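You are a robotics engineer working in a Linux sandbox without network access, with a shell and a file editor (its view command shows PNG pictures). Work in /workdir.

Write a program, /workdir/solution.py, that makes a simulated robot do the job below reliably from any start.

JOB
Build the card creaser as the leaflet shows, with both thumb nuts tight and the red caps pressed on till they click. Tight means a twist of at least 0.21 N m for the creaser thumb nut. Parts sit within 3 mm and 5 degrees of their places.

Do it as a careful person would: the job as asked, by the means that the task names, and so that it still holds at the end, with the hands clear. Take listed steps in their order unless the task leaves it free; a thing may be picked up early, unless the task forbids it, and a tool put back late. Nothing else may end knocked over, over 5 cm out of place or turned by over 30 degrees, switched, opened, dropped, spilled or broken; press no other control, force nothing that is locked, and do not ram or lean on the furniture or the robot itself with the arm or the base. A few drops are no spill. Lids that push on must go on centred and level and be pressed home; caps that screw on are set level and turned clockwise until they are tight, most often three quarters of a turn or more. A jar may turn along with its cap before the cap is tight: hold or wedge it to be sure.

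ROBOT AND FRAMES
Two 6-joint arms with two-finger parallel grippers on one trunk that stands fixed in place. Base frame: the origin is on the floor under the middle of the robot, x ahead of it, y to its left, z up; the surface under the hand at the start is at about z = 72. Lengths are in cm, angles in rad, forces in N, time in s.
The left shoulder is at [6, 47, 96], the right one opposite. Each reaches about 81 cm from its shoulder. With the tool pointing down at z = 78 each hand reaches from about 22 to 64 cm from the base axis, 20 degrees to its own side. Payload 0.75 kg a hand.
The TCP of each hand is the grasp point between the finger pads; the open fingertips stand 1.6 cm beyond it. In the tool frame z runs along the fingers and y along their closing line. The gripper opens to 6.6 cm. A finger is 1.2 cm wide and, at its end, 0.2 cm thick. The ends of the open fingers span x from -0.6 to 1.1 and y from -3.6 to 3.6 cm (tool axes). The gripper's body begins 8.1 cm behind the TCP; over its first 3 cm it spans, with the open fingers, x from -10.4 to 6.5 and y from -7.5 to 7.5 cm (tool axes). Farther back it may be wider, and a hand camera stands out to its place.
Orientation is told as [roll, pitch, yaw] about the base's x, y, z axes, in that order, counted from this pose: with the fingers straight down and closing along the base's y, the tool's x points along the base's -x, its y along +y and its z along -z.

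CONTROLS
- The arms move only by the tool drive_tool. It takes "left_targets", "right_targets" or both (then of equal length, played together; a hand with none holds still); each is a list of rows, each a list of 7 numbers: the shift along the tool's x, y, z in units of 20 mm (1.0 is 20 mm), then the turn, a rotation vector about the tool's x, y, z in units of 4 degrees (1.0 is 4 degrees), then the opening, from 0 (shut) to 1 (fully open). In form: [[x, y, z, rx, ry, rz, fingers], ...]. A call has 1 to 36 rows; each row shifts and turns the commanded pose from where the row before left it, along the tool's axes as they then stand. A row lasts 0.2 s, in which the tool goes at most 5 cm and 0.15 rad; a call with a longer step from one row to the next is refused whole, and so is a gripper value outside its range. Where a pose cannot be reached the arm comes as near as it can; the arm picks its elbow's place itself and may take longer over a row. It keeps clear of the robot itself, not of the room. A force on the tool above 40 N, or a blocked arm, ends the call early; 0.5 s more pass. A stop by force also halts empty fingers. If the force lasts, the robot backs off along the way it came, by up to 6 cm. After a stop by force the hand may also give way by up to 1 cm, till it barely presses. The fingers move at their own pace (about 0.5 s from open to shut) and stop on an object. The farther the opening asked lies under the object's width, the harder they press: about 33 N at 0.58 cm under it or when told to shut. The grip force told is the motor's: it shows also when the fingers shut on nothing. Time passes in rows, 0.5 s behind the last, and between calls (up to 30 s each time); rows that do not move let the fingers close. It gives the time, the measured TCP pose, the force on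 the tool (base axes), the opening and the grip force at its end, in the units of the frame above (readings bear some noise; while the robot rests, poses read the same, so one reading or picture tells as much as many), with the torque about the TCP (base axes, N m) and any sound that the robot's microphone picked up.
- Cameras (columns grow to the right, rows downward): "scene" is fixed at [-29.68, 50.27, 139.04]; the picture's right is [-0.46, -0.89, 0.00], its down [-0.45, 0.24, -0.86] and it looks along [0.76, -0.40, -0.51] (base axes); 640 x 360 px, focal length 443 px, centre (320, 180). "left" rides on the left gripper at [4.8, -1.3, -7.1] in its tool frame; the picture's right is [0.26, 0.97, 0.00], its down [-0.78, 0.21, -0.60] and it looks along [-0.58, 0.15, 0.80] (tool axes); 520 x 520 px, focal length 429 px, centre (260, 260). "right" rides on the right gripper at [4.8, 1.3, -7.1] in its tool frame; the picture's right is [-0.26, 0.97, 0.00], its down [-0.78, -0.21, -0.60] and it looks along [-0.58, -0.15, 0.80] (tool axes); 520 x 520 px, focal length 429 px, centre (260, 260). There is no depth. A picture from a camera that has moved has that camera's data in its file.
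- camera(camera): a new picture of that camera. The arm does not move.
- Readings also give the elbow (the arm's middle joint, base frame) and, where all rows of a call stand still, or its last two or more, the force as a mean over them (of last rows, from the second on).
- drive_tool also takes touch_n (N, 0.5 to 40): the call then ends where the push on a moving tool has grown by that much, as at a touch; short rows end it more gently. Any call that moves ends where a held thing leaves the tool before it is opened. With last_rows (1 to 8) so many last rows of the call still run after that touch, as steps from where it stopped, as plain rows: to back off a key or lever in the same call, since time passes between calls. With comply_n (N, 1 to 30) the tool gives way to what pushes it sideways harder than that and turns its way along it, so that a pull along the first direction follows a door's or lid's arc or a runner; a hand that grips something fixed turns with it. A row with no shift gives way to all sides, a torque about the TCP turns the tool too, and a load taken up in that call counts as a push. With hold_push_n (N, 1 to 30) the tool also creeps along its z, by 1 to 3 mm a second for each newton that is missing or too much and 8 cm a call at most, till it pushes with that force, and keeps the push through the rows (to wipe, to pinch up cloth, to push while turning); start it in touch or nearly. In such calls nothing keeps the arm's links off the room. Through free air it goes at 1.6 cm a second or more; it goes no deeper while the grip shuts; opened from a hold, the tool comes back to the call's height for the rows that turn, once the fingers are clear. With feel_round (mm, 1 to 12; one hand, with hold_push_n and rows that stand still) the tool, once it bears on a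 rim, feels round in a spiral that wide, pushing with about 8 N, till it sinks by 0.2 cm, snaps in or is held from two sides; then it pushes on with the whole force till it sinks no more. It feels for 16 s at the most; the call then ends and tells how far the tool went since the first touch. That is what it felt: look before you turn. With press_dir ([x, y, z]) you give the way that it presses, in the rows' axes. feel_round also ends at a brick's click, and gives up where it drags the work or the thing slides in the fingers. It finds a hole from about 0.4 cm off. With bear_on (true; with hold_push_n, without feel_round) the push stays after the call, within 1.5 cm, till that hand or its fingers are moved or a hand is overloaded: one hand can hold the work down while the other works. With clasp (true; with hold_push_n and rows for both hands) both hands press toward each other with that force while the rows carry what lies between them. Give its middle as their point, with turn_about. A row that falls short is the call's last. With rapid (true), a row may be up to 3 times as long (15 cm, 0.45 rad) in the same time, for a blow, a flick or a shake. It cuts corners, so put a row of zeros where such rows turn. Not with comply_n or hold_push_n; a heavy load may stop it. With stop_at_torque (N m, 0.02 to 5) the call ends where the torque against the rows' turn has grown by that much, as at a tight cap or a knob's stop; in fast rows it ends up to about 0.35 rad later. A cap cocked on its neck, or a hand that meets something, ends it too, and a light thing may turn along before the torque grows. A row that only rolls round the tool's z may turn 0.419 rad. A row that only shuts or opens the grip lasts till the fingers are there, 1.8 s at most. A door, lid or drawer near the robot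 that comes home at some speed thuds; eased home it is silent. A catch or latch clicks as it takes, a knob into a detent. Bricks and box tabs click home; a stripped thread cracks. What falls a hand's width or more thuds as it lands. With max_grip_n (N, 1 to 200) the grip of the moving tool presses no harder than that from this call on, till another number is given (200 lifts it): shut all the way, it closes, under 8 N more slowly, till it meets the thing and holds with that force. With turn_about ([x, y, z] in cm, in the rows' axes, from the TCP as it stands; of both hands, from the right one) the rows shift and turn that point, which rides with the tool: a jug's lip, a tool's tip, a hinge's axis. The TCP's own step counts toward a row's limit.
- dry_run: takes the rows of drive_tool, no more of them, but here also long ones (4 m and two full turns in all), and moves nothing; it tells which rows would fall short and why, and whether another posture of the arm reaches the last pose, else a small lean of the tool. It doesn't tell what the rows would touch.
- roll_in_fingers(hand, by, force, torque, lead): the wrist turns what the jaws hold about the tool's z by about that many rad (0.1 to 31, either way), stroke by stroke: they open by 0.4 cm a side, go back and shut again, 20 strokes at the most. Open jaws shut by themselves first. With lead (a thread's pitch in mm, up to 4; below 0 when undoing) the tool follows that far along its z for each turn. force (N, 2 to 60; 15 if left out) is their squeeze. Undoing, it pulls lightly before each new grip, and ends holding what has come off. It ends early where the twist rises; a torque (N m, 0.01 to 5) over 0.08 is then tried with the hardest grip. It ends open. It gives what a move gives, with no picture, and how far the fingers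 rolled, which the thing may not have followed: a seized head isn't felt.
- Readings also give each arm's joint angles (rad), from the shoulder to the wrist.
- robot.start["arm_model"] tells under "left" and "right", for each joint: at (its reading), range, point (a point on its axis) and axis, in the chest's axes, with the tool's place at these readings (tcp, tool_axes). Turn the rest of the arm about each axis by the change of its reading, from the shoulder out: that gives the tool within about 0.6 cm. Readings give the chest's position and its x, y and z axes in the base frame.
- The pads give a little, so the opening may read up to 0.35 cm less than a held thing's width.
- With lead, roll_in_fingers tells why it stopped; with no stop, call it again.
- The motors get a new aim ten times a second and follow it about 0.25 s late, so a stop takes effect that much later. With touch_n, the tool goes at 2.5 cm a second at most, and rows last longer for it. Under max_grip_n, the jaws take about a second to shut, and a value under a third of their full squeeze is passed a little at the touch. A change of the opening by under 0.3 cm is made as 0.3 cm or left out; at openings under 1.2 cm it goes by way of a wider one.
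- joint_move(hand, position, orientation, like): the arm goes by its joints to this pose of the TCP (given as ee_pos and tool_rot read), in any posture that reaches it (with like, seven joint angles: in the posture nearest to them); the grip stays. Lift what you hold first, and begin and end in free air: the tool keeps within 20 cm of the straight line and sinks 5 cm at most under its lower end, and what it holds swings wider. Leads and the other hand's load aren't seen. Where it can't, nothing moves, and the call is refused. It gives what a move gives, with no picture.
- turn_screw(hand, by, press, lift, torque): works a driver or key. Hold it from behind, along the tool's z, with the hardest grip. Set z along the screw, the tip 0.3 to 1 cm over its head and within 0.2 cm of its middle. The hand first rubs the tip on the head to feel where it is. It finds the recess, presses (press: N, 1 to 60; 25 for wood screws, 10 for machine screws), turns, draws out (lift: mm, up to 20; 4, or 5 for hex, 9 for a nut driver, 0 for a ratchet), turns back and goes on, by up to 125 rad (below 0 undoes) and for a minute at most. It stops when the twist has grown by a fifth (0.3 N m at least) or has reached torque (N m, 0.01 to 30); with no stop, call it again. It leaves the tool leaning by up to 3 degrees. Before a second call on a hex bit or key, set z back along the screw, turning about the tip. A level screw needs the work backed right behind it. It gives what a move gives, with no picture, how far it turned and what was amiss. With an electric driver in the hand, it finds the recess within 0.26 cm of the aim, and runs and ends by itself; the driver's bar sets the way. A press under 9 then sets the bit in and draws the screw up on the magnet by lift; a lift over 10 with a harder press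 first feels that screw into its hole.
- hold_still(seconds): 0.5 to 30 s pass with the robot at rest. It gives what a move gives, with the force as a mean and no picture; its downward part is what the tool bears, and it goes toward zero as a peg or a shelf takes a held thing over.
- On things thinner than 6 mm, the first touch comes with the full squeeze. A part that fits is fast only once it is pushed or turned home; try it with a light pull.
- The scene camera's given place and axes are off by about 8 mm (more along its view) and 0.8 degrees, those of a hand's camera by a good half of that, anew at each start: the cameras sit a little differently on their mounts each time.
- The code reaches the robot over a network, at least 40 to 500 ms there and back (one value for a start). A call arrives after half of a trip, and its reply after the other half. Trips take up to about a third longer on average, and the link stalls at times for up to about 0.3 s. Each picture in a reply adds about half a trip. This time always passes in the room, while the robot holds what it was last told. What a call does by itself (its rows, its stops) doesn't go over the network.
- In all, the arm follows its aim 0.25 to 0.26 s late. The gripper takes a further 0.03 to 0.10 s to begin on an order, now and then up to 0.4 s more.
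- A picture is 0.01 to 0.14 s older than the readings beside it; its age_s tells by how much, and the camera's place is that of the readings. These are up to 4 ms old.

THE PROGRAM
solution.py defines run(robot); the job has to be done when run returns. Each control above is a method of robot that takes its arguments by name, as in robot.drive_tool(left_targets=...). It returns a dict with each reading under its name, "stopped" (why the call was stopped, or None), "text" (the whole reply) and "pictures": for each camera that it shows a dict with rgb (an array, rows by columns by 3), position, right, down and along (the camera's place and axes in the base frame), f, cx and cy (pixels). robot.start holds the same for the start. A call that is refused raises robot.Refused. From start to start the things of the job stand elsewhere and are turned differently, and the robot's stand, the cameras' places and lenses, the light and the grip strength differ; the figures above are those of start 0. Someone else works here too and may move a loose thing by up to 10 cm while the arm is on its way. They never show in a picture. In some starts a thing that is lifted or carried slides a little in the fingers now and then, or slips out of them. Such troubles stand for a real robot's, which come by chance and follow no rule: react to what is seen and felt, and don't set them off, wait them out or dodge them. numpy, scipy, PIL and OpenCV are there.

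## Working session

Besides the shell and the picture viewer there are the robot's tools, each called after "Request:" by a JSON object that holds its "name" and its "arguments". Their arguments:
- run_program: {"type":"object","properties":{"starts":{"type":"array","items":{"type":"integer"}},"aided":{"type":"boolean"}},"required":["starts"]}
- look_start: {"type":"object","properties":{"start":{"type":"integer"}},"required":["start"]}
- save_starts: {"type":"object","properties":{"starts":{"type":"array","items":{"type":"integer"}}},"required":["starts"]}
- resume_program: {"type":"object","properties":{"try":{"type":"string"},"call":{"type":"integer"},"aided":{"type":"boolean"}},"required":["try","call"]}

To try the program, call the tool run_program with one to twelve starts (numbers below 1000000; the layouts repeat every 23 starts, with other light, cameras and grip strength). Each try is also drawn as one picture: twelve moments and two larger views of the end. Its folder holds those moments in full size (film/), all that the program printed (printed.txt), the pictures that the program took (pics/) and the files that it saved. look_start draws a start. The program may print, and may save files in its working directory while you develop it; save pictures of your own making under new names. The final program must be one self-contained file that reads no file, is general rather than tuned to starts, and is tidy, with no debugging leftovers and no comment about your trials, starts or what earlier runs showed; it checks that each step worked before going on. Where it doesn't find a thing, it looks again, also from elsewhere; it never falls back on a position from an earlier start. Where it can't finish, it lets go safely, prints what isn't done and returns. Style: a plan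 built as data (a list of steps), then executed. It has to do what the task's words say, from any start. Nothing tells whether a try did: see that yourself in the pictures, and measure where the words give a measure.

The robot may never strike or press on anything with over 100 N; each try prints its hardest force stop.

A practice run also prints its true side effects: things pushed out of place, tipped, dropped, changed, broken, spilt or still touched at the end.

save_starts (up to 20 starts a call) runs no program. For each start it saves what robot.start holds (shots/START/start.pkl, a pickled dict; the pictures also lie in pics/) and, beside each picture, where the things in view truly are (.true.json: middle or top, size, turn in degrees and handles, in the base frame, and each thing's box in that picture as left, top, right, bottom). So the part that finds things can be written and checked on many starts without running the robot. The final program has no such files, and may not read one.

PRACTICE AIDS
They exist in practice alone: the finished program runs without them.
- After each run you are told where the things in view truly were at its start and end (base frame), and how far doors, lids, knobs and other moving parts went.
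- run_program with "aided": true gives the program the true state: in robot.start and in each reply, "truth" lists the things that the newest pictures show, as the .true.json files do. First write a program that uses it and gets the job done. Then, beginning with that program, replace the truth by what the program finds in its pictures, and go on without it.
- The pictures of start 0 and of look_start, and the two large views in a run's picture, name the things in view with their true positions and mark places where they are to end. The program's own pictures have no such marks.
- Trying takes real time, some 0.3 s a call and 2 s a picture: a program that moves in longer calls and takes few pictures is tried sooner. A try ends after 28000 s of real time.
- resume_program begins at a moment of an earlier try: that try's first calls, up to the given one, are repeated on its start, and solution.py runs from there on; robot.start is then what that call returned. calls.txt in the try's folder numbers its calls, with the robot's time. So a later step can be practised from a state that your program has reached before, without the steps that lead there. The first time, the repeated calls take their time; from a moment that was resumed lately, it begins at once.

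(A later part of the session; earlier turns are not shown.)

```bash
cd /workdir && cat src/p_build.py
```

```text
# ---------------------------------------------------------------- fitting parts

AXLE_MIDDLE, LAYER, ATTEMPTS = 3.9, 1.4, 9
AXLE_TOP = AXLE_MIDDLE + AXLE.height / 2
SEARCH = [0 * X] * 2 + [radius * turn(2.4 * k * Z) @ X for k, radius in enumerate(np.linspace(0.07, 0.22, 14))]
THREADED = (WHEEL, RING, SLEEVE)
NUT_GAP, THREAD_LEAD = 4.0, 0.125
TIGHT, BEARING, JOINT_DRAG = 0.21, 0.1, 0.06


@dataclass(eq=False)
class Step:
    """A part and its place in the base's frame.

    meets: the height at which its foot meets its hole, axle or post
    proud: how far above its place it comes to rest until it is fastened
    fasten: the action that takes it home from there
    """
    name: str
    kind: Kind
    place: np.ndarray
    meets: float
    proud: float = 0.0
    fasten: str = None

    @property
    def side(self):
        return int(np.sign(self.place[1, 3]))

    def seat(self, base):
        entry = self.meets + self.kind.height / 2 - self.place[2, 3] - self.proud
        return Seat(base @ shifted(self.place, self.proud * Z), entry,
                    fall=entry - self.kind.height if self.kind in THREADED else 0)


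class Builder(Handler):
    """Puts the creaser together.

    leans tells for each side how far the loose axle's tip stands off its place;
    placed is the part that has been let go at the present step's place.
    """

    def __init__(self, robot):
        super().__init__(robot)
        self.fitted, self.leans, self.placed = [], {1: 0 * X, -1: 0 * X}, None

    def place_of(self, step):
        """A step's place in the base's frame, with its axle's lean."""
        share = 1 if step.kind is AXLE else (step.meets == AXLE_TOP) * step.place[2, 3] / AXLE_TOP
        return shifted(step.place, share * self.leans.get(step.side, 0))

    def shape_with(self, steps):
        return functools.reduce(lambda shape, step: shape.joined(step.kind.shape, self.place_of(step)), steps, BASE)

    def remodel(self):
        self.creaser.shape = self.shape_with(self.fitted)

    def landmarks(self):
        """The shape of what sits firmly in the creaser, and the things that may hide it."""
        loose = [step for step in self.fitted if step.meets == AXLE_TOP or step.kind is AXLE]
        return (self.shape_with([step for step in self.fitted if step not in loose]),
                [Part(step.kind, self.creaser.pose @ self.place_of(step)) for step in loose] + self.things(self.creaser, self.board))

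    def sight_creaser(self, view):
        """The creaser's pose as an arm makes it out from where it is."""
        shape, others = self.landmarks()
        fit = fit_edges(shape, self.creaser.pose, [view], (10, 8) + FINE, (0.07, 0.07, 0.02, 0.001, 0.001, 0.004), others)
        trace("creaser", fit.support, fit.count, difference(fit.pose, self.creaser.pose), shape=shape, pose=fit.pose)  #DEV
        return fit

    def locate_creaser(self):
        """Finds the creaser anew, in case it has been moved."""
        middle, yaw = apply(self.creaser.pose, BASE_MIDDLE + 4 * Z), heading_of(self.creaser.pose)
        arm = min(self.arms.values(), key=lambda arm: (arm.held is not None, norm(middle - arm.links.shoulder)))
        for swing in (0, 50, -50):
            view = self.look_at(arm, middle, swing, -15, 34)
            for guess in [self.creaser.pose, *base_guesses(view, yaw + np.arange(-0.6, 0.7, 0.15))[:6]]:
                fit = fit_edges(self.creaser.shape, levelled(guess, PLATE_Z), [view], (14, 12, 10, 8) + FINE,
                                (3, 3, 0.05, 0.003, 0.003, 0.2), self.things(self.creaser, self.board), 6)
                trace("locate", fit.support, fit.count, difference(fit.pose, self.creaser.pose), shape=self.creaser.shape, pose=fit.pose)  #DEV
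                if fit.support > 0.5 and fit.count > 100:
                    self.creaser.pose = levelled(fit.pose, PLATE_Z)
                    return

    def sight_tip(self, side, view, base):
        start = base @ pose((0, side * AXLE_Y, AXLE_TOP - 1) + self.leans[side])
        fit = fit_edges(PEG.shape, start, [view], (12, 8) + FINE, (0.3, 0.3, 0.01, 0.02, 0.02, 0.02), [Thing(BASE, base)], spacing=3)
        if fit.count > 20 and fit.support > 0.5:
            self.leans[side] = apply(inverse(base), fit.pose[:3, 3]) * (1, 1, 0) - side * AXLE_Y * Y
        trace("tip", side, fit.support, fit.count, self.leans[side][:2], shape=PEG.shape, pose=fit.pose)  #DEV

    def sight_tips(self, view):
        """Measures both axles' lean against the base and its posts; gives the base's pose."""
        base = self.sight_creaser(view).pose
        for side in self.leans:
            self.sight_tip(side, view, base)
        self.remodel()
        return base

    def straighten_axles(self):
        """Pinches each leaning axle by its tip and stands it upright, so that the bridge's holes will find it."""
        middle, errors = apply(self.creaser.pose, (AXLE_TOP - 2) * Z), {1: 0 * X, -1: 0 * X}
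        for _ in range(6):
            base = self.sight_tips(self.look_at(self.nearest_arm(middle), middle, 0, -10, 24))
            side = max(self.leans, key=lambda side: norm(self.leans[side]))
            if norm(self.leans[side]) < 0.12:
                return
            place = base @ pose((0, side * AXLE_Y, AXLE_TOP - 1) + self.leans[side])
            picks = [(pick, arm) for arm in self.arms.values() for pick in pick_options(arm.links, PEG, place, self.things(), False)]
            if not picks:
                return
            pick, arm = min(picks, key=lambda option: option[0].cost)
            arm.opening = pick.gap
            self.travel(arm, arm.links.joints(shifted(pick.tool, HOVER * pick.back)), 2.0)
            arm.glide(pick.tool)
            arm.settle(pick.tool, 0.1, 0.2)
            arm.set_fingers(0)
            errors[side] = errors[side] + (0.7 * self.leans[side] if errors[side].any() else 1e-6)
            arm.settle(shifted(pick.tool, -base[:3, :3] @ (self.leans[side] + errors[side])), 0.04, 0.3)
            arm.set_fingers(pick.gap)
            arm.glide(shifted(arm.tool, HOVER * pick.back))
            self.leans[side] = 0 * X

    def clear_sight(self, arm, view):
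        """The creaser's pose from the view or, if that shows too little of it, from where more will show."""
        fits, here, (shape, others) = [self.sight_creaser(view)], arm.tool, self.landmarks()
        shifts = np.array([length * way + 2 * Z for length in (4.5, 9) for way in circle(0, 1, 0.75)[0]] + [6 * Z])
        asides = pose(here[:3, 3] + shifts, here[:3, :3])
        cost = posture_cost(arm.links, asides) + 0.15 * np.linalg.norm(shifts, axis=1)
        for share in (0.5, 1):
            cost += room_cost(clearance(shifted(asides, (share - 1) * shifts), arm.balls, self.things(arm.held)) - 1)
        others.remove(arm.held)
        for k, aside in enumerate(asides):
            points = visible_edges(shape, self.creaser.pose, view.moved(aside), others + [Part(arm.held.kind, aside @ arm.in_hand)], 4)[0]
            cost[k] -= min(len(points), 200) / 40
        for k in np.argsort(cost)[:min(np.isfinite(cost).sum(), 3)]:
            if fits[-1].count < 100 or fits[-1].support < 0.55:
                arm.glide(asides[k], 1.2)
                fits.append(self.sight_creaser(arm.look()))
                arm.glide(here, 1.2)
        fit = max(fits, key=lambda fit: fit.support ** 2 * min(fit.count, 100))
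        if fit.count > 40 and fit.support < 0.4:
            raise Setback("the creaser isn't where it was")
        return fit.pose if fit.count > 40 else self.creaser.pose

    @staticmethod
    def line_up(arm, place):
        """The tool's pose with the held part in a place, turned about its axis as little as need be."""
        held = arm.tool @ arm.in_hand
        if arm.held.shape.turned:
            place = pose(place[:3, 3], turn_onto(held[:3, 2], place[:3, 2]) @ held[:3, :3])
        elif place[:3, 0] @ held[:3, 0] < 0:
            place = spun(place, np.pi)
        return place @ inverse(arm.in_hand)

    def enter(self, arm, step, seat):
        """Starts the held part on its hole, axle or post with light pushes; gives the tool's pose with the part seated."""
        lean = self.creaser.pose[:3, :3] @ self.leans[step.side] if step.meets == AXLE_TOP else 0
        for k, offset in enumerate(SEARCH):
            if k % 4 == 3:
                self.measure_held(arm, arm.look())
            if k % 4 == 3 or k == 0:
                home = self.line_up(arm, seat.pose)
            aim = shifted(home, lean + offset + seat.entry * Z)
            if k == 0:
                arm.glide(shifted(aim, 0.8 * Z))
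            arm.settle(shifted(aim, 0.3 * Z), 0.07, 0.17, 0.03 if step.kind.shape.turned else 0.007, 5)
            above = difference(arm.tool, aim)  #DEV
            arm.touching = True
            arm.nudge(shifted(aim, -0.7 * Z), 0.2)
            trace("push", k, above[[0, 1, 2, 5]], difference(arm.tool, shifted(home, seat.entry * Z)), arm.force)  #DEV
            inside = aim[2, 3] - (0.48 if step.kind is BRIDGE else 0.35)
            if step.kind in (AXLE, GUIDE, BRIDGE) and inside < arm.tool[2, 3] < aim[2, 3] - 0.12:
                arm.press(4, sway=3.5)
                inside -= 0.15
                trace("swayed", difference(arm.tool, shifted(home, seat.entry * Z)), arm.force)  #DEV
            if arm.tool[2, 3] < inside:
                return home
            arm.nudge(shifted(aim, 0.5 * Z))
            arm.touching = False
        raise Setback(f"the {step.kind.name} didn't go on")

    @staticmethod
    def lower(arm, goal):
        """Slides the held part down in stages, working it loose where it sticks. What is threaded may slide on by itself."""
        kind, stalls = arm.held.kind, 0
        while (height := arm.tool[2, 3] - goal[2, 3]) > 0.3 and stalls < 3:
            arm.glide(shifted(goal, max(height - (0.8 if kind in (BRIDGE, GUIDE) else 2.2), 0) * Z), 0.5)
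            trace("lowered", difference(arm.tool, goal), arm.force, stalls)  #DEV
            if arm.tool[2, 3] - goal[2, 3] > max(height - 0.25, 0.3):
                stalls += 1
                arm.press(2 * stalls, sway=3.5)
                arm.press(-2 * stalls)
        if kind not in THREADED:
            if height > 0.45:
                raise Setback(f"the {kind.name} stuck on its way down")
            arm.press(3)
            trace("seated", difference(arm.tool, goal), arm.force)  #DEV
            arm.press(-3)
        arm.settle(shifted(goal, (arm.tool - goal)[2, 3] * Z), 0.07, 0.3, tries=2)

    def bring(self, step):
        """Moves a part for the step: to its place, or to a rest on the way there."""
        if not any(part.kind is step.kind for part in self.parts):
            self.search(step.kind, self.creaser.pose[:3, 3])
        if step.kind is BRIDGE:
            self.straighten_axles()
        parts = [part for part in self.parts if part.kind is step.kind]
        move = self.choose(parts, step.seat(self.creaser.pose))
        trace("==", step.name, move.cost, move.arm and move.arm.hand, move.pick and np.degrees(angle(move.pick.tool[:3, 2], -Z)), len(move.seats or ()))  #DEV
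        hardship = move.pick.cost + self.misgiving(move.pick.tool) if np.isfinite(move.cost) else np.inf
        if hardship > 2 * AWKWARD and any(self.shove(part, hardship - 1) for part in parts):
            return
        if not np.isfinite(move.cost):
            raise Setback(f"no {step.kind.name} was found that the arms can bring to its place")
        arm, part = move.arm, move.part
        self.take(move)
        seat, tool, drop, view = self.carry(arm, move.seats)
        if not seat.entry:
            return self.put_down(arm, seat, tool, drop)
        seat, self.placed, arm.snapped = step.seat(self.clear_sight(arm, view)), part, False
        try:
            home = self.enter(arm, step, seat)
            self.lower(arm, shifted(home, drop * Z))
        except Setback:
            arm.touching, self.placed = True, None if arm.held else part
            arm.glide(shifted(arm.tool, (tool[2, 3] + seat.entry + OVER_SEAT - arm.tool[2, 3]) * Z), 0.5)
            raise
        self.let_go(arm, home[2, 3] + max(seat.entry + 2.5, 6) - arm.tool[2, 3], open_gap(part.kind, 0.8))

    def confirm(self, step):
        """Sees that the part has come to its place, looking from other sides as long as there is doubt."""
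        part, self.placed, middle = self.placed, None, apply(self.creaser.pose, step.place[:3, 3])
        part.pose, part.score = self.creaser.pose @ step.place, 0
        for swing in (None, 0, 70, -70):
            view = self.busy_arm.look() if swing is None else self.look_at(self.nearest_arm(middle), middle, swing, 15, 22)
            base = self.sight_creaser(view)
            place, others = base.pose @ self.place_of(step), [Thing(self.creaser.shape, base.pose)]
            fits = [fit_edges(part.shape, shifted(place, height * Z), [view], (12, 8) + FINE, (0.2, 0.2, 0.3, 0.05, 0.05, 0.05), others)
                    for height in {0, step.proud}]
            fit = max(fits, key=lambda fit: fit.support)
            miss, colour = difference(fit.pose, place), colour_match(part.kind, fit.pose, [view], others)
            trace("check", fit.support, fit.count, fit.level, colour, miss, shape=part.shape, pose=fit.pose)  #DEV
            if fit.count > 40 and fit.support > 0.55 and fit.level > 0.3 and colour > 0.1 and norm(miss[:2]) < 0.5:
                part.pose, part.score = self.creaser.pose @ inverse(base.pose) @ fit.pose, fit.support
                if -0.3 < miss[2] < step.proud + 0.3:
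                    break
        else:
            raise Setback(f"the {step.kind.name} hasn't come to its place")
        if base.support > 0.6 and base.count > 130:
            self.creaser.pose = levelled(between(self.creaser.pose, base.pose, 3)[1], PLATE_Z)
        if step.kind in (AXLE, WHEEL, RING):
            self.sight_tip(step.side, view, base.pose)
        self.placed = part

    def sight_placed(self, arm):
        """Brings the placed part's position up to date as an arm makes it out from close by."""
        part = self.placed
        fit = fit_edges(part.shape, pose(part.centre), [arm.look()], (12, 8) + FINE, (0.3, 0.3, 0.3, 0.01, 0.01, 0.01), spacing=3)
        trace("placed", fit.support, fit.count, apply(inverse(self.creaser.pose), fit.pose[:3, 3]), shape=part.shape, pose=fit.pose)  #DEV
        if fit.support < 0.4:
            arm.glide(backed(arm.tool, HOVER))
            raise Setback(f"the {part.kind.name} is lost from sight")
        part.pose = fit.pose

    @staticmethod
    def stroke(arm, path, stride):
        """Grips the nut and turns it along a path, feeling its twist at every so many postures; gives these twists.

        Long strides end once the nut bears, short ones once it is amply tight, and all where the hand strays.
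        """
        arm.set_fingers(0)
        twists, arm.touching, places = [], True, arm.links.tool(path)[:, :3, 3]
        places += arm.tool[:3, 3] - places[0]
        for k in range(0, len(path) - 1, stride):
            arm.follow(path[k:k + stride + 1], 3.6)
            twists.append(arm.twist - JOINT_DRAG)
            strayed = norm(arm.tool[:3, 3] - places[k:k + stride + 1][-1])
            trace("twist", stride, arm.twist, arm.gap, strayed, arm.force)  #DEV
            if strayed > 0.35 or (twists[-1] > BEARING if stride > 1 else sum(twists[-2:]) > 2.9 * TIGHT):
                break
        arm.set_fingers(NUT_GAP)
        arm.touching = False
        arm.follow(np.vstack([arm.joints, path[:k + stride + 1][::-1]]), 3.8)
        return twists

    def tighten(self, step):
        """Screws the placed nut down stroke by stroke, and stops once it has withstood the twist that makes it tight."""
        nut, home = self.placed, apply(self.creaser.pose, step.place[:3, 3])
        cost, tools, arm = min(((*widest_stroke(arm.links, home - 0.45 * Z, NUT_GAP, self.things(nut)), arm)
                                for arm in self.arms.values()), key=lambda option: option[0])
        if not np.isfinite(cost):
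            raise Setback("the nut can't be reached for turning")
        turns, bears, margin, arm.opening = STROKE_STEP * len(tools) / (2 * np.pi), False, 0.3, NUT_GAP
        trace("stroke", arm.hand, cost, len(tools), np.degrees(angle(tools[0, :3, 2], -Z)))  #DEV
        tools = shifted(tools, -home - np.linspace(0, 1.3 * THREAD_LEAD * turns, len(tools))[:, None] * Z)
        self.travel(arm, arm.links.joints(backed(shifted(tools[0], nut.centre), 3)))
        arm.glide(shifted(tools[0], nut.centre))
        for _ in range(int(2 * step.proud / THREAD_LEAD / turns) + 10):
            self.sight_placed(arm)
            path, proud = arm.links.joints(shifted(tools, nut.centre)), nut.centre[2] - home[2]
            arm.settle(shifted(tools[0], nut.centre), 0.08, 0.15)
            twists = self.stroke(arm, path[:16], 1) if bears else self.stroke(arm, path, 9 if proud < 0.35 else 18)
            if bears and proud < 0.25 and sum(sorted(twists)[-2:]) > 2 * (1 + margin) * TIGHT:
                return arm.glide(backed(arm.tool, HOVER))
            bore, bears = bears, max(twists) > BEARING
            margin = max(margin - 0.15 * (bore and bears), 0)
        arm.glide(backed(arm.tool, HOVER))
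        raise Setback("the nut doesn't get tight")

    def press_home(self, step):
        """Presses on the placed cap with the shut fingertips, harder and harder till it clicks."""
        cap = self.placed
        if self.busy_arm.snapped:
            return
        top = cap.centre + CAP.height / 2 * Z
        headings, leans = (a.ravel() for a in np.meshgrid(np.radians(np.arange(0, 360, 15)), np.radians([0, 10, 20, 30, 40])))
        tools = pose(top + 0.5 * np.sin(leans)[:, None] * Z, facing(headings, leans)) @ pose(-FINGER_TIP - 0.5 * (leans > 0)[:, None] * X)
        room = room_cost(clearance(tools, gripper_balls(2.0), self.things(cap), 1))
        costs = {arm: posture_cost(arm.links, tools, shifted(tools, HOVER * Z)) + room + 2 * leans for arm in self.arms.values()}
        arm = min(costs, key=lambda arm: costs[arm].min())
        tool, arm.opening, arm.snapped = tools[costs[arm].argmin()], 2.0, False
        self.travel(arm, arm.links.joints(shifted(tool, 2.5 * Z)))
        self.sight_placed(arm)
        tool = shifted(tool, cap.centre + CAP.height / 2 * Z - top)
        arm.set_fingers(0)
        arm.glide(shifted(tool, 0.6 * Z))
        arm.settle(shifted(tool, 0.2 * Z), 0.08, 0.15)
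        arm.touching, pushed = True, 0
        arm.nudge(shifted(tool, -0.2 * Z))
        while not arm.snapped and pushed < 36 and arm.tool[2, 3] > tool[2, 3] - 0.6:
            arm.press(3)
            pushed += 3
            trace("press", pushed, difference(arm.tool, tool), arm.force)  #DEV
        stood = arm.tool[2, 3] > tool[2, 3] - 0.6
        arm.press(-pushed)
        self.let_go(arm, HOVER, 2.0)
        if not arm.snapped and not stood:
            raise Setback("the fingers slid off the cap")

    def make_way(self, steps):
        """Moves the parts that lie too awkwardly, or would once the creaser has grown, to better places."""
        for kind in sorted(LOOSE_KINDS, key=lambda kind: norm(kind.shape.half)):
            last = max(k for k, step in enumerate(steps) if step.kind is kind)
            later, self.tried = [Thing(self.shape_with(steps[:last]), self.creaser.pose)], []
            for _ in range(ATTEMPTS // 2):
                try:
                    self.recover()
                    if not any(self.ease(part, steps[last].seat(self.creaser.pose), later) for part in self.parts if part.kind is kind):
                        break
                except Setback as setback:
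                    trace("setback", setback)  #DEV
                    self.locate_creaser()

    def ease(self, part, seat, later):
        """Carries or pushes a part to where it will be easier to take, if that is worth it; tells whether it did."""
        cost = self.pick_cost(part.kind, part.pose, self.things(part) + later)
        if cost < AWKWARD:
            return False
        move = self.plan_move(part, [seat, *self.rests_for(part, later)], later)
        now = move.pick.cost if np.isfinite(move.cost) else np.inf
        trace("== ease", part.kind.name, cost, now, move.cost)  #DEV
        if now > AWKWARD and self.shove(part, min(now, cost, np.inf if part.kind is BRIDGE else 9) - 1):
            return True
        if now < cost - 0.8:
            self.take(move)
            self.put_down(move.arm, *self.carry(move.arm, move.seats)[:3])
        return now < cost - 0.8

    def carry_out(self, step):
        """Does a step, going back over it after each setback."""
        trouble, self.tried, self.placed = None, [], None
        for _ in range(ATTEMPTS):
            try:
                if trouble:
                    self.locate_creaser()
                if self.placed is None:
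                    self.recover()
                    self.bring(step)
                if self.placed is not None:
                    self.confirm(step)
                    if step.fasten:
                        getattr(self, step.fasten)(step)
                        self.confirm(replace(step, proud=0))
                    self.parts.remove(self.placed)
                    self.fitted.append(step)
                    return self.remodel()
                trouble = None
            except Setback as setback:
                trouble = setback
                trace("setback", setback)  #DEV
        raise trouble or Setback(f"the {step.kind.name} took too many moves")


def leaflet():
    """The steps of the job, in the leaflet's order."""
    sides, across = (("left", 1), ("right", -1)), turn(np.pi / 2 * Z)
    steps = [Step(f"{name} axle", AXLE, pose((0, side * AXLE_Y, AXLE_MIDDLE)), 0) for name, side in sides]
    for layer in range(5):
        steps += [Step(f"{kind.name} of layer {layer + 1}", kind, pose((0, side * (-1) ** layer * AXLE_Y, (layer + 0.5) * LAYER)), AXLE_TOP)
                  for kind, side in ((RING, -1), (WHEEL, 1))]
    steps += [Step(f"{name} sleeve", SLEEVE, pose((0, side * POST_Y, SLEEVE.height / 2)), POST_TOP) for name, side in sides]
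    steps += [Step("bridge", BRIDGE, pose((0, 0, 7.6), across), POST_TOP)]
    steps += [Step(f"{name} nut", NUT, pose((0, side * POST_Y, 8.9)), POST_TOP, 0.75, "tighten") for name, side in sides]
    steps += [Step(f"{name} cap", CAP, pose((0, side * AXLE_Y, 9.2)), AXLE_TOP, 0.15, "press_home") for name, side in sides]
    return steps + [Step("feed guide", GUIDE, pose((*SLOT, 2.68)), 0)]


def run(robot):
    steps, builder = leaflet(), Builder(robot)
    try:
        builder.take_stock(builder.survey())
        checkpoint(builder, "stock")  #DEV
        builder.make_way(steps)
        for step in steps:
            checkpoint(builder, len(builder.fitted))  #DEV
            builder.carry_out(step)
        print("The creaser is built.")
    except Setback as setback:
        print(f"Stopped because {setback}. Not done:", ", ".join(step.name for step in steps[len(builder.fitted):]))
    builder.withdraw()
```

```bash
cd /workdir && cat src/a_geom.py src/b_shapes.py src/c_parts.py src/d_links.py src/d_room.py
```

```text
"""Builds the card creaser: finds each part with the hand cameras, grips it, and fits it as the leaflet shows.

Lengths are in cm and angles in rad. Poses are 4x4 matrices in the robot's base frame.
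"""
import copy
import functools
import itertools
from dataclasses import dataclass, field, replace

import cv2
import numpy as np
from scipy.linalg import block_diag
from scipy.spatial.transform import Rotation

X, Y, Z = np.eye(3)
HANDS = ("left", "right")
TABLE_Z, BOARD_Z, PLATE_Z = 72.0, 73.2, 75.0


class Setback(Exception):
    """An attempt went wrong; the step can be tried again."""


# ---------------------------------------------------------------- geometry

def unit(v):
    v = np.asarray(v, float)
    return v / np.maximum(np.linalg.norm(v, axis=-1, keepdims=True), 1e-12)


def norm(v):
    return float(np.linalg.norm(v))


def angle(a, b):
    return float(np.arccos(np.clip(unit(a) @ unit(b), -1, 1)))


def turn(rotvec):
    rotvec = np.asarray(rotvec, float)
    return cv2.Rodrigues(rotvec)[0] if rotvec.ndim == 1 else Rotation.from_rotvec(rotvec).as_matrix()


def rotvec(matrix):
    return Rotation.from_matrix(matrix).as_rotvec()


def turn_onto(a, b):
    """The smallest rotation that takes direction a to direction b."""
    axis = np.cross(a, b)
    if norm(axis) < 1e-9:
        axis = np.cross(a, X if abs(a[0]) < 0.9 else Y)
    return turn(unit(axis) * angle(a, b))


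def pose(position=(0, 0, 0), rotation=None):
    rotation = np.eye(3) if rotation is None else rotation
    out = np.zeros(np.broadcast_shapes(np.shape(position)[:-1], rotation.shape[:-2]) + (4, 4))
    out[..., :3, :3], out[..., :3, 3], out[..., 3, 3] = rotation, position, 1
    return out


def inverse(frame):
    back = np.swapaxes(frame[..., :3, :3], -1, -2)
    return pose(-(back @ frame[..., :3, 3:])[..., 0], back)


def apply(frame, points):
    return points @ frame[:3, :3].T + frame[:3, 3]


def shifted(frame, shift):
    out = np.array(frame)
    out[..., :3, 3] += shift
    return out


def nudged(frame, change):
    """The frame shifted by change[:3] and turned about its own origin by change[3:]."""
    return pose(frame[:3, 3] + change[:3], turn(change[3:6]) @ frame[:3, :3])


def difference(frame, origin):
    return np.r_[frame[:3, 3] - origin[:3, 3], rotvec(frame[:3, :3] @ origin[:3, :3].T)]


def heading_of(frame):
    return np.arctan2(frame[1, 0], frame[0, 0])


def levelled(frame, z):
    return pose((*frame[:2, 3], z), turn(heading_of(frame) * Z))


def spun(frame, by):
    """The frame turned about its own z axis."""
    return frame @ pose(rotation=turn(np.multiply.outer(by, Z)))


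def solve_robustly(residuals, start, weights, scales, rounds=3):
    """Gauss-Newton in which residuals far beyond their scale lose their say."""
    x = np.array(start, float)
    for _ in range(rounds):
        r = residuals(x)
        jacobian = np.stack([(residuals(x + 1e-5 * e) - r) / 1e-5 for e in np.eye(len(x))], 1)
        w = weights / (1 + (r / scales) ** 2) ** 2
        x -= np.linalg.solve(jacobian.T @ (jacobian * w[:, None]) + 1e-6 * np.eye(len(x)), jacobian.T @ (w * r))
    return x


# ---------------------------------------------------------------- shapes

def segment(a, b, spacing):
    a, b = np.asarray(a, float), np.asarray(b, float)
    count = max(1, int(norm(b - a) / spacing))
    return a + ((np.arange(count) + 0.5) / count)[:, None] * (b - a), np.tile(unit(b - a), (count, 1))


def circle(centre, radius, spacing):
    a = np.linspace(0, 2 * np.pi, max(8, int(2 * np.pi * radius / spacing)), endpoint=False)
    out = np.c_[np.cos(a), np.sin(a), 0 * a]
    return centre + radius * out, np.cross(Z, out)


@dataclass
class Shape:
    """A rigid thing as it stands in the finished creaser.

    turned: (x, y, profile) of each round body; a profile lists (radius, z, is the rim sharp) from foot to top
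    blocks: (low corner, high corner) of each box
    holes: (x, y, z, radius) of each hole's mouth
    lines: further straight edges
    """
    turned: list = field(default_factory=list)
    blocks: list = field(default_factory=list)
    holes: list = field(default_factory=list)
    lines: list = field(default_factory=list)

    def __post_init__(self):
        self.drums = [(x, y, min(a[0], b[0]), a[1], b[1]) for x, y, profile in self.turned
                      for a, b in zip(profile, profile[1:]) if b[1] > a[1]]
        bodies = [np.vstack([circle(np.array([x, y, z]), r, r / 4)[0] for r, z, _ in profile])
                  for x, y, profile in self.turned]
        bodies += [np.array(list(itertools.product(*zip(low, high)))) for low, high in self.blocks]
        self.bodies, self.corners = bodies, np.vstack(bodies)
        self.half = np.abs(self.corners).max(0)

    def joined(self, other, place):
        """This shape with another one standing upright at a place on it."""
        x, y, z = place[:3, 3]
        blocks = [np.sort(apply(place, np.array(block)), 0) for block in other.blocks]
        turned = [(x, y, [(r, z + height, is_sharp) for r, height, is_sharp in profile]) for _, _, profile in other.turned]
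        return Shape(self.turned + turned, self.blocks + blocks, self.holes, self.lines)

    def edges(self, eye, spacing):
        """Points and tangents of the edges that show from an eye (own frame), and which of them rim a hole."""
        found = [segment(a, b, spacing) for a, b in self.lines]
        for low, high in self.blocks:
            corners = np.array(list(itertools.product(*zip(low, high))))
            found += [segment(corners[i], corners[i | bit], spacing) for i in range(8) for bit in (1, 2, 4)
                      if not i & bit]
        for x, y, profile in self.turned:
            found += self.round_edges(np.array([x, y, 0.0]), profile, eye, spacing)
        plain = sum(len(points) for points, _ in found)
        found += [circle(np.array([x, y, z]), r, spacing) for x, y, z, r in self.holes]
        points, tangents = np.vstack([e[0] for e in found]), np.vstack([e[1] for e in found])
        seen = ~self.hides(points, eye)
        return points[seen], tangents[seen], (np.arange(len(points)) >= plain)[seen]

    @staticmethod
    def round_edges(foot, profile, eye, spacing):
        outline = np.array([(0, profile[0][1])] + [p[:2] for p in profile] + [(0, profile[-1][1])])
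        normals = unit(np.diff(outline, axis=0)[:, ::-1] * [1, -1])
        sight, found = eye - foot, []
        for k, (r, z, sharp) in enumerate(profile):
            points, tangents = circle(foot + z * Z, r, spacing)
            if not sharp:
                out = (points - foot)[:, :2] / r
                facing = [n[0] * (out @ sight[:2] - r) + n[1] * (sight[2] - z) > 0 for n in normals[k:k + 2]]
                points, tangents = points[facing[0] != facing[1]], tangents[facing[0] != facing[1]]
            found.append((points, tangents))
        for (r0, z0), (r1, z1), n in zip(outline[1:], outline[2:], normals[1:]):
            cosine = (r0 - n[1] / n[0] * (sight[2] - z0)) / max(norm(sight[:2]), 1e-9) if n[0] > 0.1 else 2
            for side in (1, -1) if abs(cosine) < 1 else ():
                a = np.arctan2(sight[1], sight[0]) + side * np.arccos(cosine)
                out = np.array([np.cos(a), np.sin(a), 0])
                found.append(segment(foot + r0 * out + z0 * Z, foot + r1 * out + z1 * Z, spacing))
        return found

    def may_hide(self, points, eye):
        """A quick test: does the shape come near the lines of sight to the points at all?"""
        middle = points.mean(0)
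        nearest = middle + np.clip(-middle @ (eye - middle) / norm(eye - middle) ** 2, 0, 1) * (eye - middle)
        return norm(nearest) < norm(self.half) + np.linalg.norm(points - middle, axis=1).max()

    def hides(self, points, eye, skin=0.02):
        """Which of the points lie behind the shape as seen from the eye (own frame)."""
        way = eye - points
        way = np.where(np.abs(way) < 1e-9, 1e-9, way)
        hidden = np.zeros(len(points), bool)
        for low, high in self.blocks:
            a, b = (np.add(low, skin) - points) / way, (np.subtract(high, skin) - points) / way
            hidden |= np.maximum(np.minimum(a, b).max(1), 0) < np.minimum(np.maximum(a, b).min(1), 1)
        flat = (way[:, :2] ** 2).sum(1)
        for x, y, r, z0, z1 in self.drums:
            off = points[:, :2] - (x, y)
            middle = -(off * way[:, :2]).sum(1) / flat
            half = np.sqrt(np.maximum(middle ** 2 - ((off ** 2).sum(1) - (r - skin) ** 2) / flat, 0))
            a, b = (z0 + skin - points[:, 2]) / way[:, 2], (z1 - skin - points[:, 2]) / way[:, 2]
            hidden |= (np.maximum(np.maximum(middle - half, np.minimum(a, b)), 0)
                       < np.minimum(np.minimum(middle + half, np.maximum(a, b)), 1))
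        return hidden

    def distance(self, points):
        """Distance of points (own frame) from the solid; below zero inside it."""
        gaps = [np.abs(points - np.add(low, high) / 2) - np.subtract(high, low) / 2 for low, high in self.blocks]
        for x, y, profile in self.turned:
            z0, z1 = profile[0][1], profile[-1][1]
            gaps.append(np.stack([np.hypot(points[..., 0] - x, points[..., 1] - y) - max(p[0] for p in profile),
                                  np.abs(points[..., 2] - (z0 + z1) / 2) - (z1 - z0) / 2], -1))
        return np.min([np.linalg.norm(np.maximum(g, 0), axis=-1) + np.minimum(g.max(-1), 0) for g in gaps], 0)


def round_shape(profile, bore=0.0, ends=(0, -1)):
    return Shape(turned=[(0, 0, profile)], holes=[(0, 0, profile[end][1], bore) for end in ends if bore])


def block_shape(half, holes=()):
    return Shape(blocks=[(np.negative(half), np.array(half))],
                 holes=[(x, 0, side * half[2], r) for x, r in holes for side in (1, -1)])


# ---------------------------------------------------------------- the things of the job

AXLE_Y, POST_Y, POST_TOP = 2.2, 7.5, 9.85
SLOT = np.array([-4.78, -1.205])


def outline(low, high):
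    corners = [(low[0], low[1], 0), (low[0], high[1], 0), (high[0], high[1], 0), (high[0], low[1], 0)]
    return list(zip(corners, corners[1:] + corners[:1]))


BASE = Shape(blocks=[((-7.18, -9.48, -1.55), (3.96, 9.48, 0))],
             turned=[(0, y, [(0.39, 0, False), (0.39, POST_TOP - 0.2, False), (0.295, POST_TOP, True)])
                     for y in (POST_Y, -POST_Y)],
             holes=[(0, y, 0, 0.58) for y in (AXLE_Y, -AXLE_Y)],
             lines=outline(SLOT - (1.715, 0.296), SLOT + (1.715, 0.296)))
BOARD = Shape(blocks=[((-13.2, -38.0, TABLE_Z - PLATE_Z), (16.8, 38.0, BOARD_Z - PLATE_Z))])


@dataclass(eq=False)
class Kind:
    """A sort of part.

    tones: its colours, each as a middle and a spread in the logs of brightness, red/green and green/blue,
    all counted from the colour of the base
    holds: the points (x, z) at which it may be gripped, the best first; the fingers close along its y
    depth: how far the fingertips may go past a hold
    rights_itself: the lean from which it settles upright when it is let go
    """
    name: str
    count: int
    shape: Shape
    tones: list
    holds: tuple = ((0, 0), (0, 0.3))
    depth: float = 1.0
    rights_itself: float = 0.0
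    reversible: bool = True

    @property
    def width(self):
        return 2 * self.shape.half[1]

    @property
    def height(self):
        return 2 * self.shape.half[2]

    @property
    def spins(self):
        """The turns about its axis that leave it looking the same."""
        return np.radians(np.arange(0, 360, 15 if self.shape.turned else 180))


def sharp(*profile):
    return [(r, z, True) for r, z in profile]


AXLE = Kind("axle", 2, round_shape(sharp((0.5, -5.25), (0.5, 4.56), (0.5, 4.84), (0.5, 5.05), (0.33, 5.25))),
            [], holds=((0, 0), (0, 2)), reversible=False)
WHEEL = Kind("wheel", 5, round_shape(sharp((1.32, -0.7), (1.32, -0.49), (2.57, -0.49), (2.57, 0.49), (1.32, 0.49),
                                           (1.32, 0.7)), 0.52),
             [((-0.1, -0.42, -0.45), (0.6, 0.17, 0.15))], rights_itself=0.55)
RING = Kind("ring", 5, round_shape(sharp((1.4, -0.66), (1.4, 0.66)), 0.52),
            [((0.72, 0.1, 0.12), (0.35, 0.06, 0.06))], rights_itself=0.7)
SLEEVE = Kind("sleeve", 2, round_shape(sharp((1.19, -3.52), (1.19, 3.52)), 0.43),
              [((-0.8, 0.05, 0.04), (0.45, 0.06, 0.07)), ((-1.15, 0.22, 0.26), (0.3, 0.09, 0.1))], holds=((0, 1.2), (0, 2.4)))
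BRIDGE = Kind("bridge", 1, block_shape((9.2, 1.7, 0.49), [(-POST_Y, 0.42), (-AXLE_Y, 0.52), (AXLE_Y, 0.52), (POST_Y, 0.42)]),
              [((-0.05, 0.7, 0.78), (0.5, 0.13, 0.25))], holds=tuple((x, 0.25) for x in (0, 2, -2, 4, -4, 6, -6, 8, -8)), depth=0.5)
CAP = Kind("cap", 2, round_shape([(r, z, False) for r, z in ((0.92, -0.9), (0.98, -0.84), (0.98, 0.63), (0.86, 0.78), (0.64, 0.9))],
                                 0.53, (0,)),
           [((-0.2, 1.25, 0.12), (0.5, 0.3, 0.16))], rights_itself=0.36, reversible=False)
NUT = Kind("nut", 2, round_shape(sharp((0.8, -0.8), (0.8, -0.3), (1.46, -0.3), (1.46, 0.8)), 0.46),
           [((-0.2, 0.36, 1.1), (0.7, 0.13, 0.3))], holds=((0, 0.2), (0, 0.45)), rights_itself=0.36, reversible=False)
GUIDE = Kind("guide", 1, block_shape((1.6, 0.25, 4.0)), [((0.1, 0.22, 1.2), (0.6, 0.1, 0.3))], holds=((0, 1), (0, 2.5)))
PEG = Kind("axle tip", 2, round_shape([(0.5, -1.0, False), *sharp((0.5, 0.31), (0.5, 0.59), (0.5, 0.8), (0.33, 1.0))]), [],
           holds=((0, 0),), reversible=False)
LOOSE_KINDS = (WHEEL, RING, BRIDGE, CAP, NUT, SLEEVE)

RACK_TOP = 76.0
GUIDE_IN_RACK, AXLES_IN_RACK = np.array([0, -6.5, 1.8]), np.array([(0, 6.0, 3.05), (0, 0, 3.05)])
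RACK = Shape(blocks=[((-2.77, -9.9, BOARD_Z - RACK_TOP), (2.77, 8.95, 0))])
FULL_RACK = Shape(blocks=RACK.blocks + [(GUIDE_IN_RACK - GUIDE.shape.half, GUIDE_IN_RACK + GUIDE.shape.half)],
                  turned=[(x, y, [(0.5, 0, False), (0.5, z + 5.05, True)]) for x, y, z in AXLES_IN_RACK])


# ---------------------------------------------------------------- the arm's geometry

TOOL_IN_WRIST = np.array([-Z, Y, X]).T
JOINT_AXES, MOTORS = (2, 1, 1, 0, 1, 0), [0, 1, 3, 4, 5, 6]


def about(axis, by):
    """Rotations about one of the three coordinate axes."""
    i, j = (axis + 1) % 3, (axis + 2) % 3
    out = np.zeros(np.shape(by) + (3, 3))
    out[..., axis, axis], out[..., i, i], out[..., j, j] = 1, np.cos(by), np.cos(by)
    out[..., j, i], out[..., i, j] = np.sin(by), -np.sin(by)
    return out


class Links:
    """One arm's kinematics. Its joints are counted from the arm stretched out level along x, elbow up."""
    LOW = np.array([-2.0, -2.4, 0.45, -1.9, 0.25, -2.95])
    HIGH = np.array([2.0, -0.2, 2.5, 1.9, 2.1, 2.95])

    def __init__(self, model, chest):
        shoulder, elbow, wrist = np.array(model["point"])[[1, 3, 5]]
        self.shoulder = shoulder + chest
        self.lengths = norm(elbow - shoulder), norm(wrist - elbow), norm(model["tcp"] - wrist)
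        tool = pose(np.add(model["tcp"], chest), Rotation.from_matrix(np.transpose(model["tool_axes"])).as_matrix())
        joints = self.joints(tool)
        self.signs = np.sign((self.jacobian(joints)[3:].T * np.array(model["axis"])[MOTORS]).sum(1))
        self.zeros = joints - self.signs * np.array(model["at"])[MOTORS]

    def from_readings(self, angles, position):
        """The joints that the motors' angles tell, refined by the tool's more finely read position."""
        joints = self.zeros + self.signs * np.array(angles)[MOTORS]
        return joints + np.linalg.pinv(self.jacobian(joints)[:3]) @ (position - self.tool(joints)[:3, 3])

    def jacobian(self, joints):
        here, *moved = self.tool(joints + 1e-5 * np.eye(7, 6, -1))
        return np.array([difference(frame, here) for frame in moved]).T / 1e-5

    def tool(self, joints):
        rotation, place = np.eye(3), self.shoulder
        for k, length in enumerate((0, self.lengths[0], self.lengths[1], 0, 0, self.lengths[2])):
            rotation = rotation @ about(JOINT_AXES[k], joints[..., k])
            place = place + length * rotation[..., 0]
        return pose(place, rotation @ TOOL_IN_WRIST)

    def joints(self, tool, least_bend=0.0):
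        """The joints for tool poses; a pose beyond reach is drawn in till the elbow has the least bend."""
        upper, fore, hand = self.lengths
        link = tool[..., :3, :3] @ TOOL_IN_WRIST.T
        x, y, z = np.moveaxis(tool[..., :3, 3] - hand * link[..., 0] - self.shoulder, -1, 0)
        bend = np.arccos(np.clip((x * x + y * y + z * z - upper ** 2 - fore ** 2) / (2 * upper * fore), -1, 1))
        bend = np.maximum(bend, least_bend)
        pitch = -np.arctan2(z, np.hypot(x, y)) - np.arctan2(fore * np.sin(bend), upper + fore * np.cos(bend))
        swing = np.arctan2(y, x)
        m = about(1, -pitch - bend) @ about(2, -swing) @ link
        return np.stack([swing, pitch, bend, np.arctan2(m[..., 1, 0], -m[..., 2, 0]),
                         np.arccos(np.clip(m[..., 0, 0], -1, 1)), np.arctan2(m[..., 0, 1], m[..., 0, 2])], -1)

    def strain(self, joints):
        """How awkward postures are: near 0 when easy, infinite beyond the joints' range."""
        room = np.minimum(joints - self.LOW, self.HIGH - joints)
        cost = (np.maximum(0.3 - room, 0) ** 2).sum(-1) / 0.09 + 0.2 * joints[..., 3] ** 2 + 0.03 * joints[..., 5] ** 2
        return np.where((room > 0).all(-1), cost, np.inf)


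# ---------------------------------------------------------------- the gripper and the room it needs

OPEN_GAP = 6.6
FINGERS_DOWN = np.diag([-1.0, 1.0, -1.0])
FINGER_SECTIONS = ((1.6, 0.337, 0.5, -0.007, 0.164), (-4.0, -0.14, 2.06, 0.56, 2.68), (-5.6, 0, 2.8, 0.7, 3.4),
                   (-7.8, 0, 2.6, 0.7, 3.6))
GRIPPER_BLOCKS = (((-2.6, -7.5, -10.2), (2.6, 7.5, -7.8)), ((-10.4, -2.3, -13.5), (-5.0, 2.3, -9.3)),
                  ((2.6, -2.2, -9.5), (6.4, 2.2, -7.1)), ((-5.0, -2.5, -20.0), (3.0, 2.5, -10.2)))


@dataclass(eq=False)
class Thing:
    shape: Shape
    pose: np.ndarray


def finger_section(gap, side, z, middle, half, inner, outer):
    return [(middle + way * half, side * (gap / 2 + y), z) for way in (-1, 1) for y in (inner, outer)]


def finger_corners(gap, side, sections=2):
    """The corners of a finger in the tool frame: four at its tip, then four at each section further back."""
    return np.array([corner for section in FINGER_SECTIONS[:sections] for corner in finger_section(gap, side, *section)])


def face_points(low, high, spacing):
    grid = np.array(list(itertools.product(*(np.linspace(a, b, int((b - a) / spacing) + 2) for a, b in zip(low, high)))))
    return grid[(np.isclose(grid, low) | np.isclose(grid, high)).any(1)]


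@functools.cache
def gripper_balls(gap):
    """Balls (x, y, z, radius) that cover the gripper's surface, in the tool frame."""
    balls, sections = [], np.array(FINGER_SECTIONS[::-1])
    for z, side in itertools.product((1.6, 1.2, 0.7, 0.1, -0.6, -1.4, -2.2, -3.1, -4, -4.8, -5.6, -6.6), (1, -1)):
        corners = np.array(finger_section(gap, side, *(np.interp(z, sections[:, 0], c) for c in sections.T)))
        rim = np.unique(face_points(corners.min(0), corners.max(0), 0.9), axis=0)
        balls.append(np.c_[rim, np.full(len(rim), 0.05 * (1.6 - z))])
    for low, high in GRIPPER_BLOCKS:
        faces = face_points(low, high, 1.3 if high[2] > -8 else 2.2)
        balls.append(np.c_[faces, np.full(len(faces), 0.6 if high[2] > -8 else 1.0)])
    return np.vstack(balls)


def part_balls(kind, in_hand):
    """Points on the outside of a held part, as balls in the tool frame."""
    points = face_points(-kind.shape.half, kind.shape.half, 0.8)
    if kind.shape.turned:
        points[:, :2] *= np.minimum(kind.width / 2 / np.maximum(np.linalg.norm(points[:, :2], axis=1, keepdims=True), 1e-6), 1)
    return np.c_[apply(in_hand, points), np.zeros(len(points))]


def clearance(tools, balls, things, most=3.0):
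    """For each tool pose, how far the balls stay from the table and the things; no more than most is told."""
    points = balls[:, :3] @ np.swapaxes(tools[:, :3, :3], 1, 2) + tools[:, None, :3, 3]
    room = np.minimum(points[..., 2] - TABLE_Z - balls[:, 3], most)
    radii, lowest, highest = np.broadcast_to(balls[:, 3], room.shape), points.min(1), points.max(1)
    for thing in things:
        corners = apply(thing.pose, thing.shape.corners)
        low, high = corners.min(0) - most, corners.max(0) + most
        rows = np.flatnonzero(((highest > low) & (lowest < high)).all(1))
        row, ball = np.nonzero(((points[rows] > low) & (points[rows] < high)).all(-1))
        near = rows[row], ball
        room[near] = np.minimum(room[near], thing.shape.distance(apply(inverse(thing.pose), points[near])) - radii[near])
    return room.min(1)


def facing(heading, tilt):
    """Tool rotations with the fingers tilted from straight down toward a heading, and closing level across it."""
    return about(2, heading) @ about(1, np.negative(tilt)) @ FINGERS_DOWN


def free_path(links, start, goal, balls, things):
    """The lowest smooth arc between two postures that stays clear, or None."""
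    ends = links.tool(np.array([start, goal]))
    count = int(np.clip(2 * norm(difference(*ends) * (1, 1, 1, 8, 8, 8)), 20, 90))
    t, end_room = np.linspace(0, 1, count)[:, None], clearance(ends, balls, things)
    blend = np.hstack([(1 - t) ** 3, 3 * t * (1 - t) ** 2, 3 * t * t * (1 - t), t ** 3])
    detours = [[0 * Z] + [by * way for by in (5, 11, 18, 27) for way in (Z, -end[:3, 2])] for end in ends]
    detours = sorted(itertools.product(*detours), key=lambda lifts: norm(lifts[0]) + norm(lifts[1]))
    for margin, lifts in itertools.product((2.6, 1.2, 0.5), detours):
        vias = links.joints(shifted(ends, np.array(lifts)), least_bend=links.LOW[2])
        path = blend @ np.array([start, *np.clip(vias, links.LOW, links.HIGH), goal])
        tools = links.tool(path)
        way = np.r_[0, np.cumsum(np.linalg.norm(np.diff(tools[:, :3, 3], axis=0), axis=1))]
        near_ends = np.minimum(end_room[0] + 0.07 * margin * way, end_room[1] + 0.07 * margin * (way[-1] - way)) - 0.3
        if (clearance(tools, balls, things) > np.minimum(near_ends, margin)).all():
            return path
    return None
```

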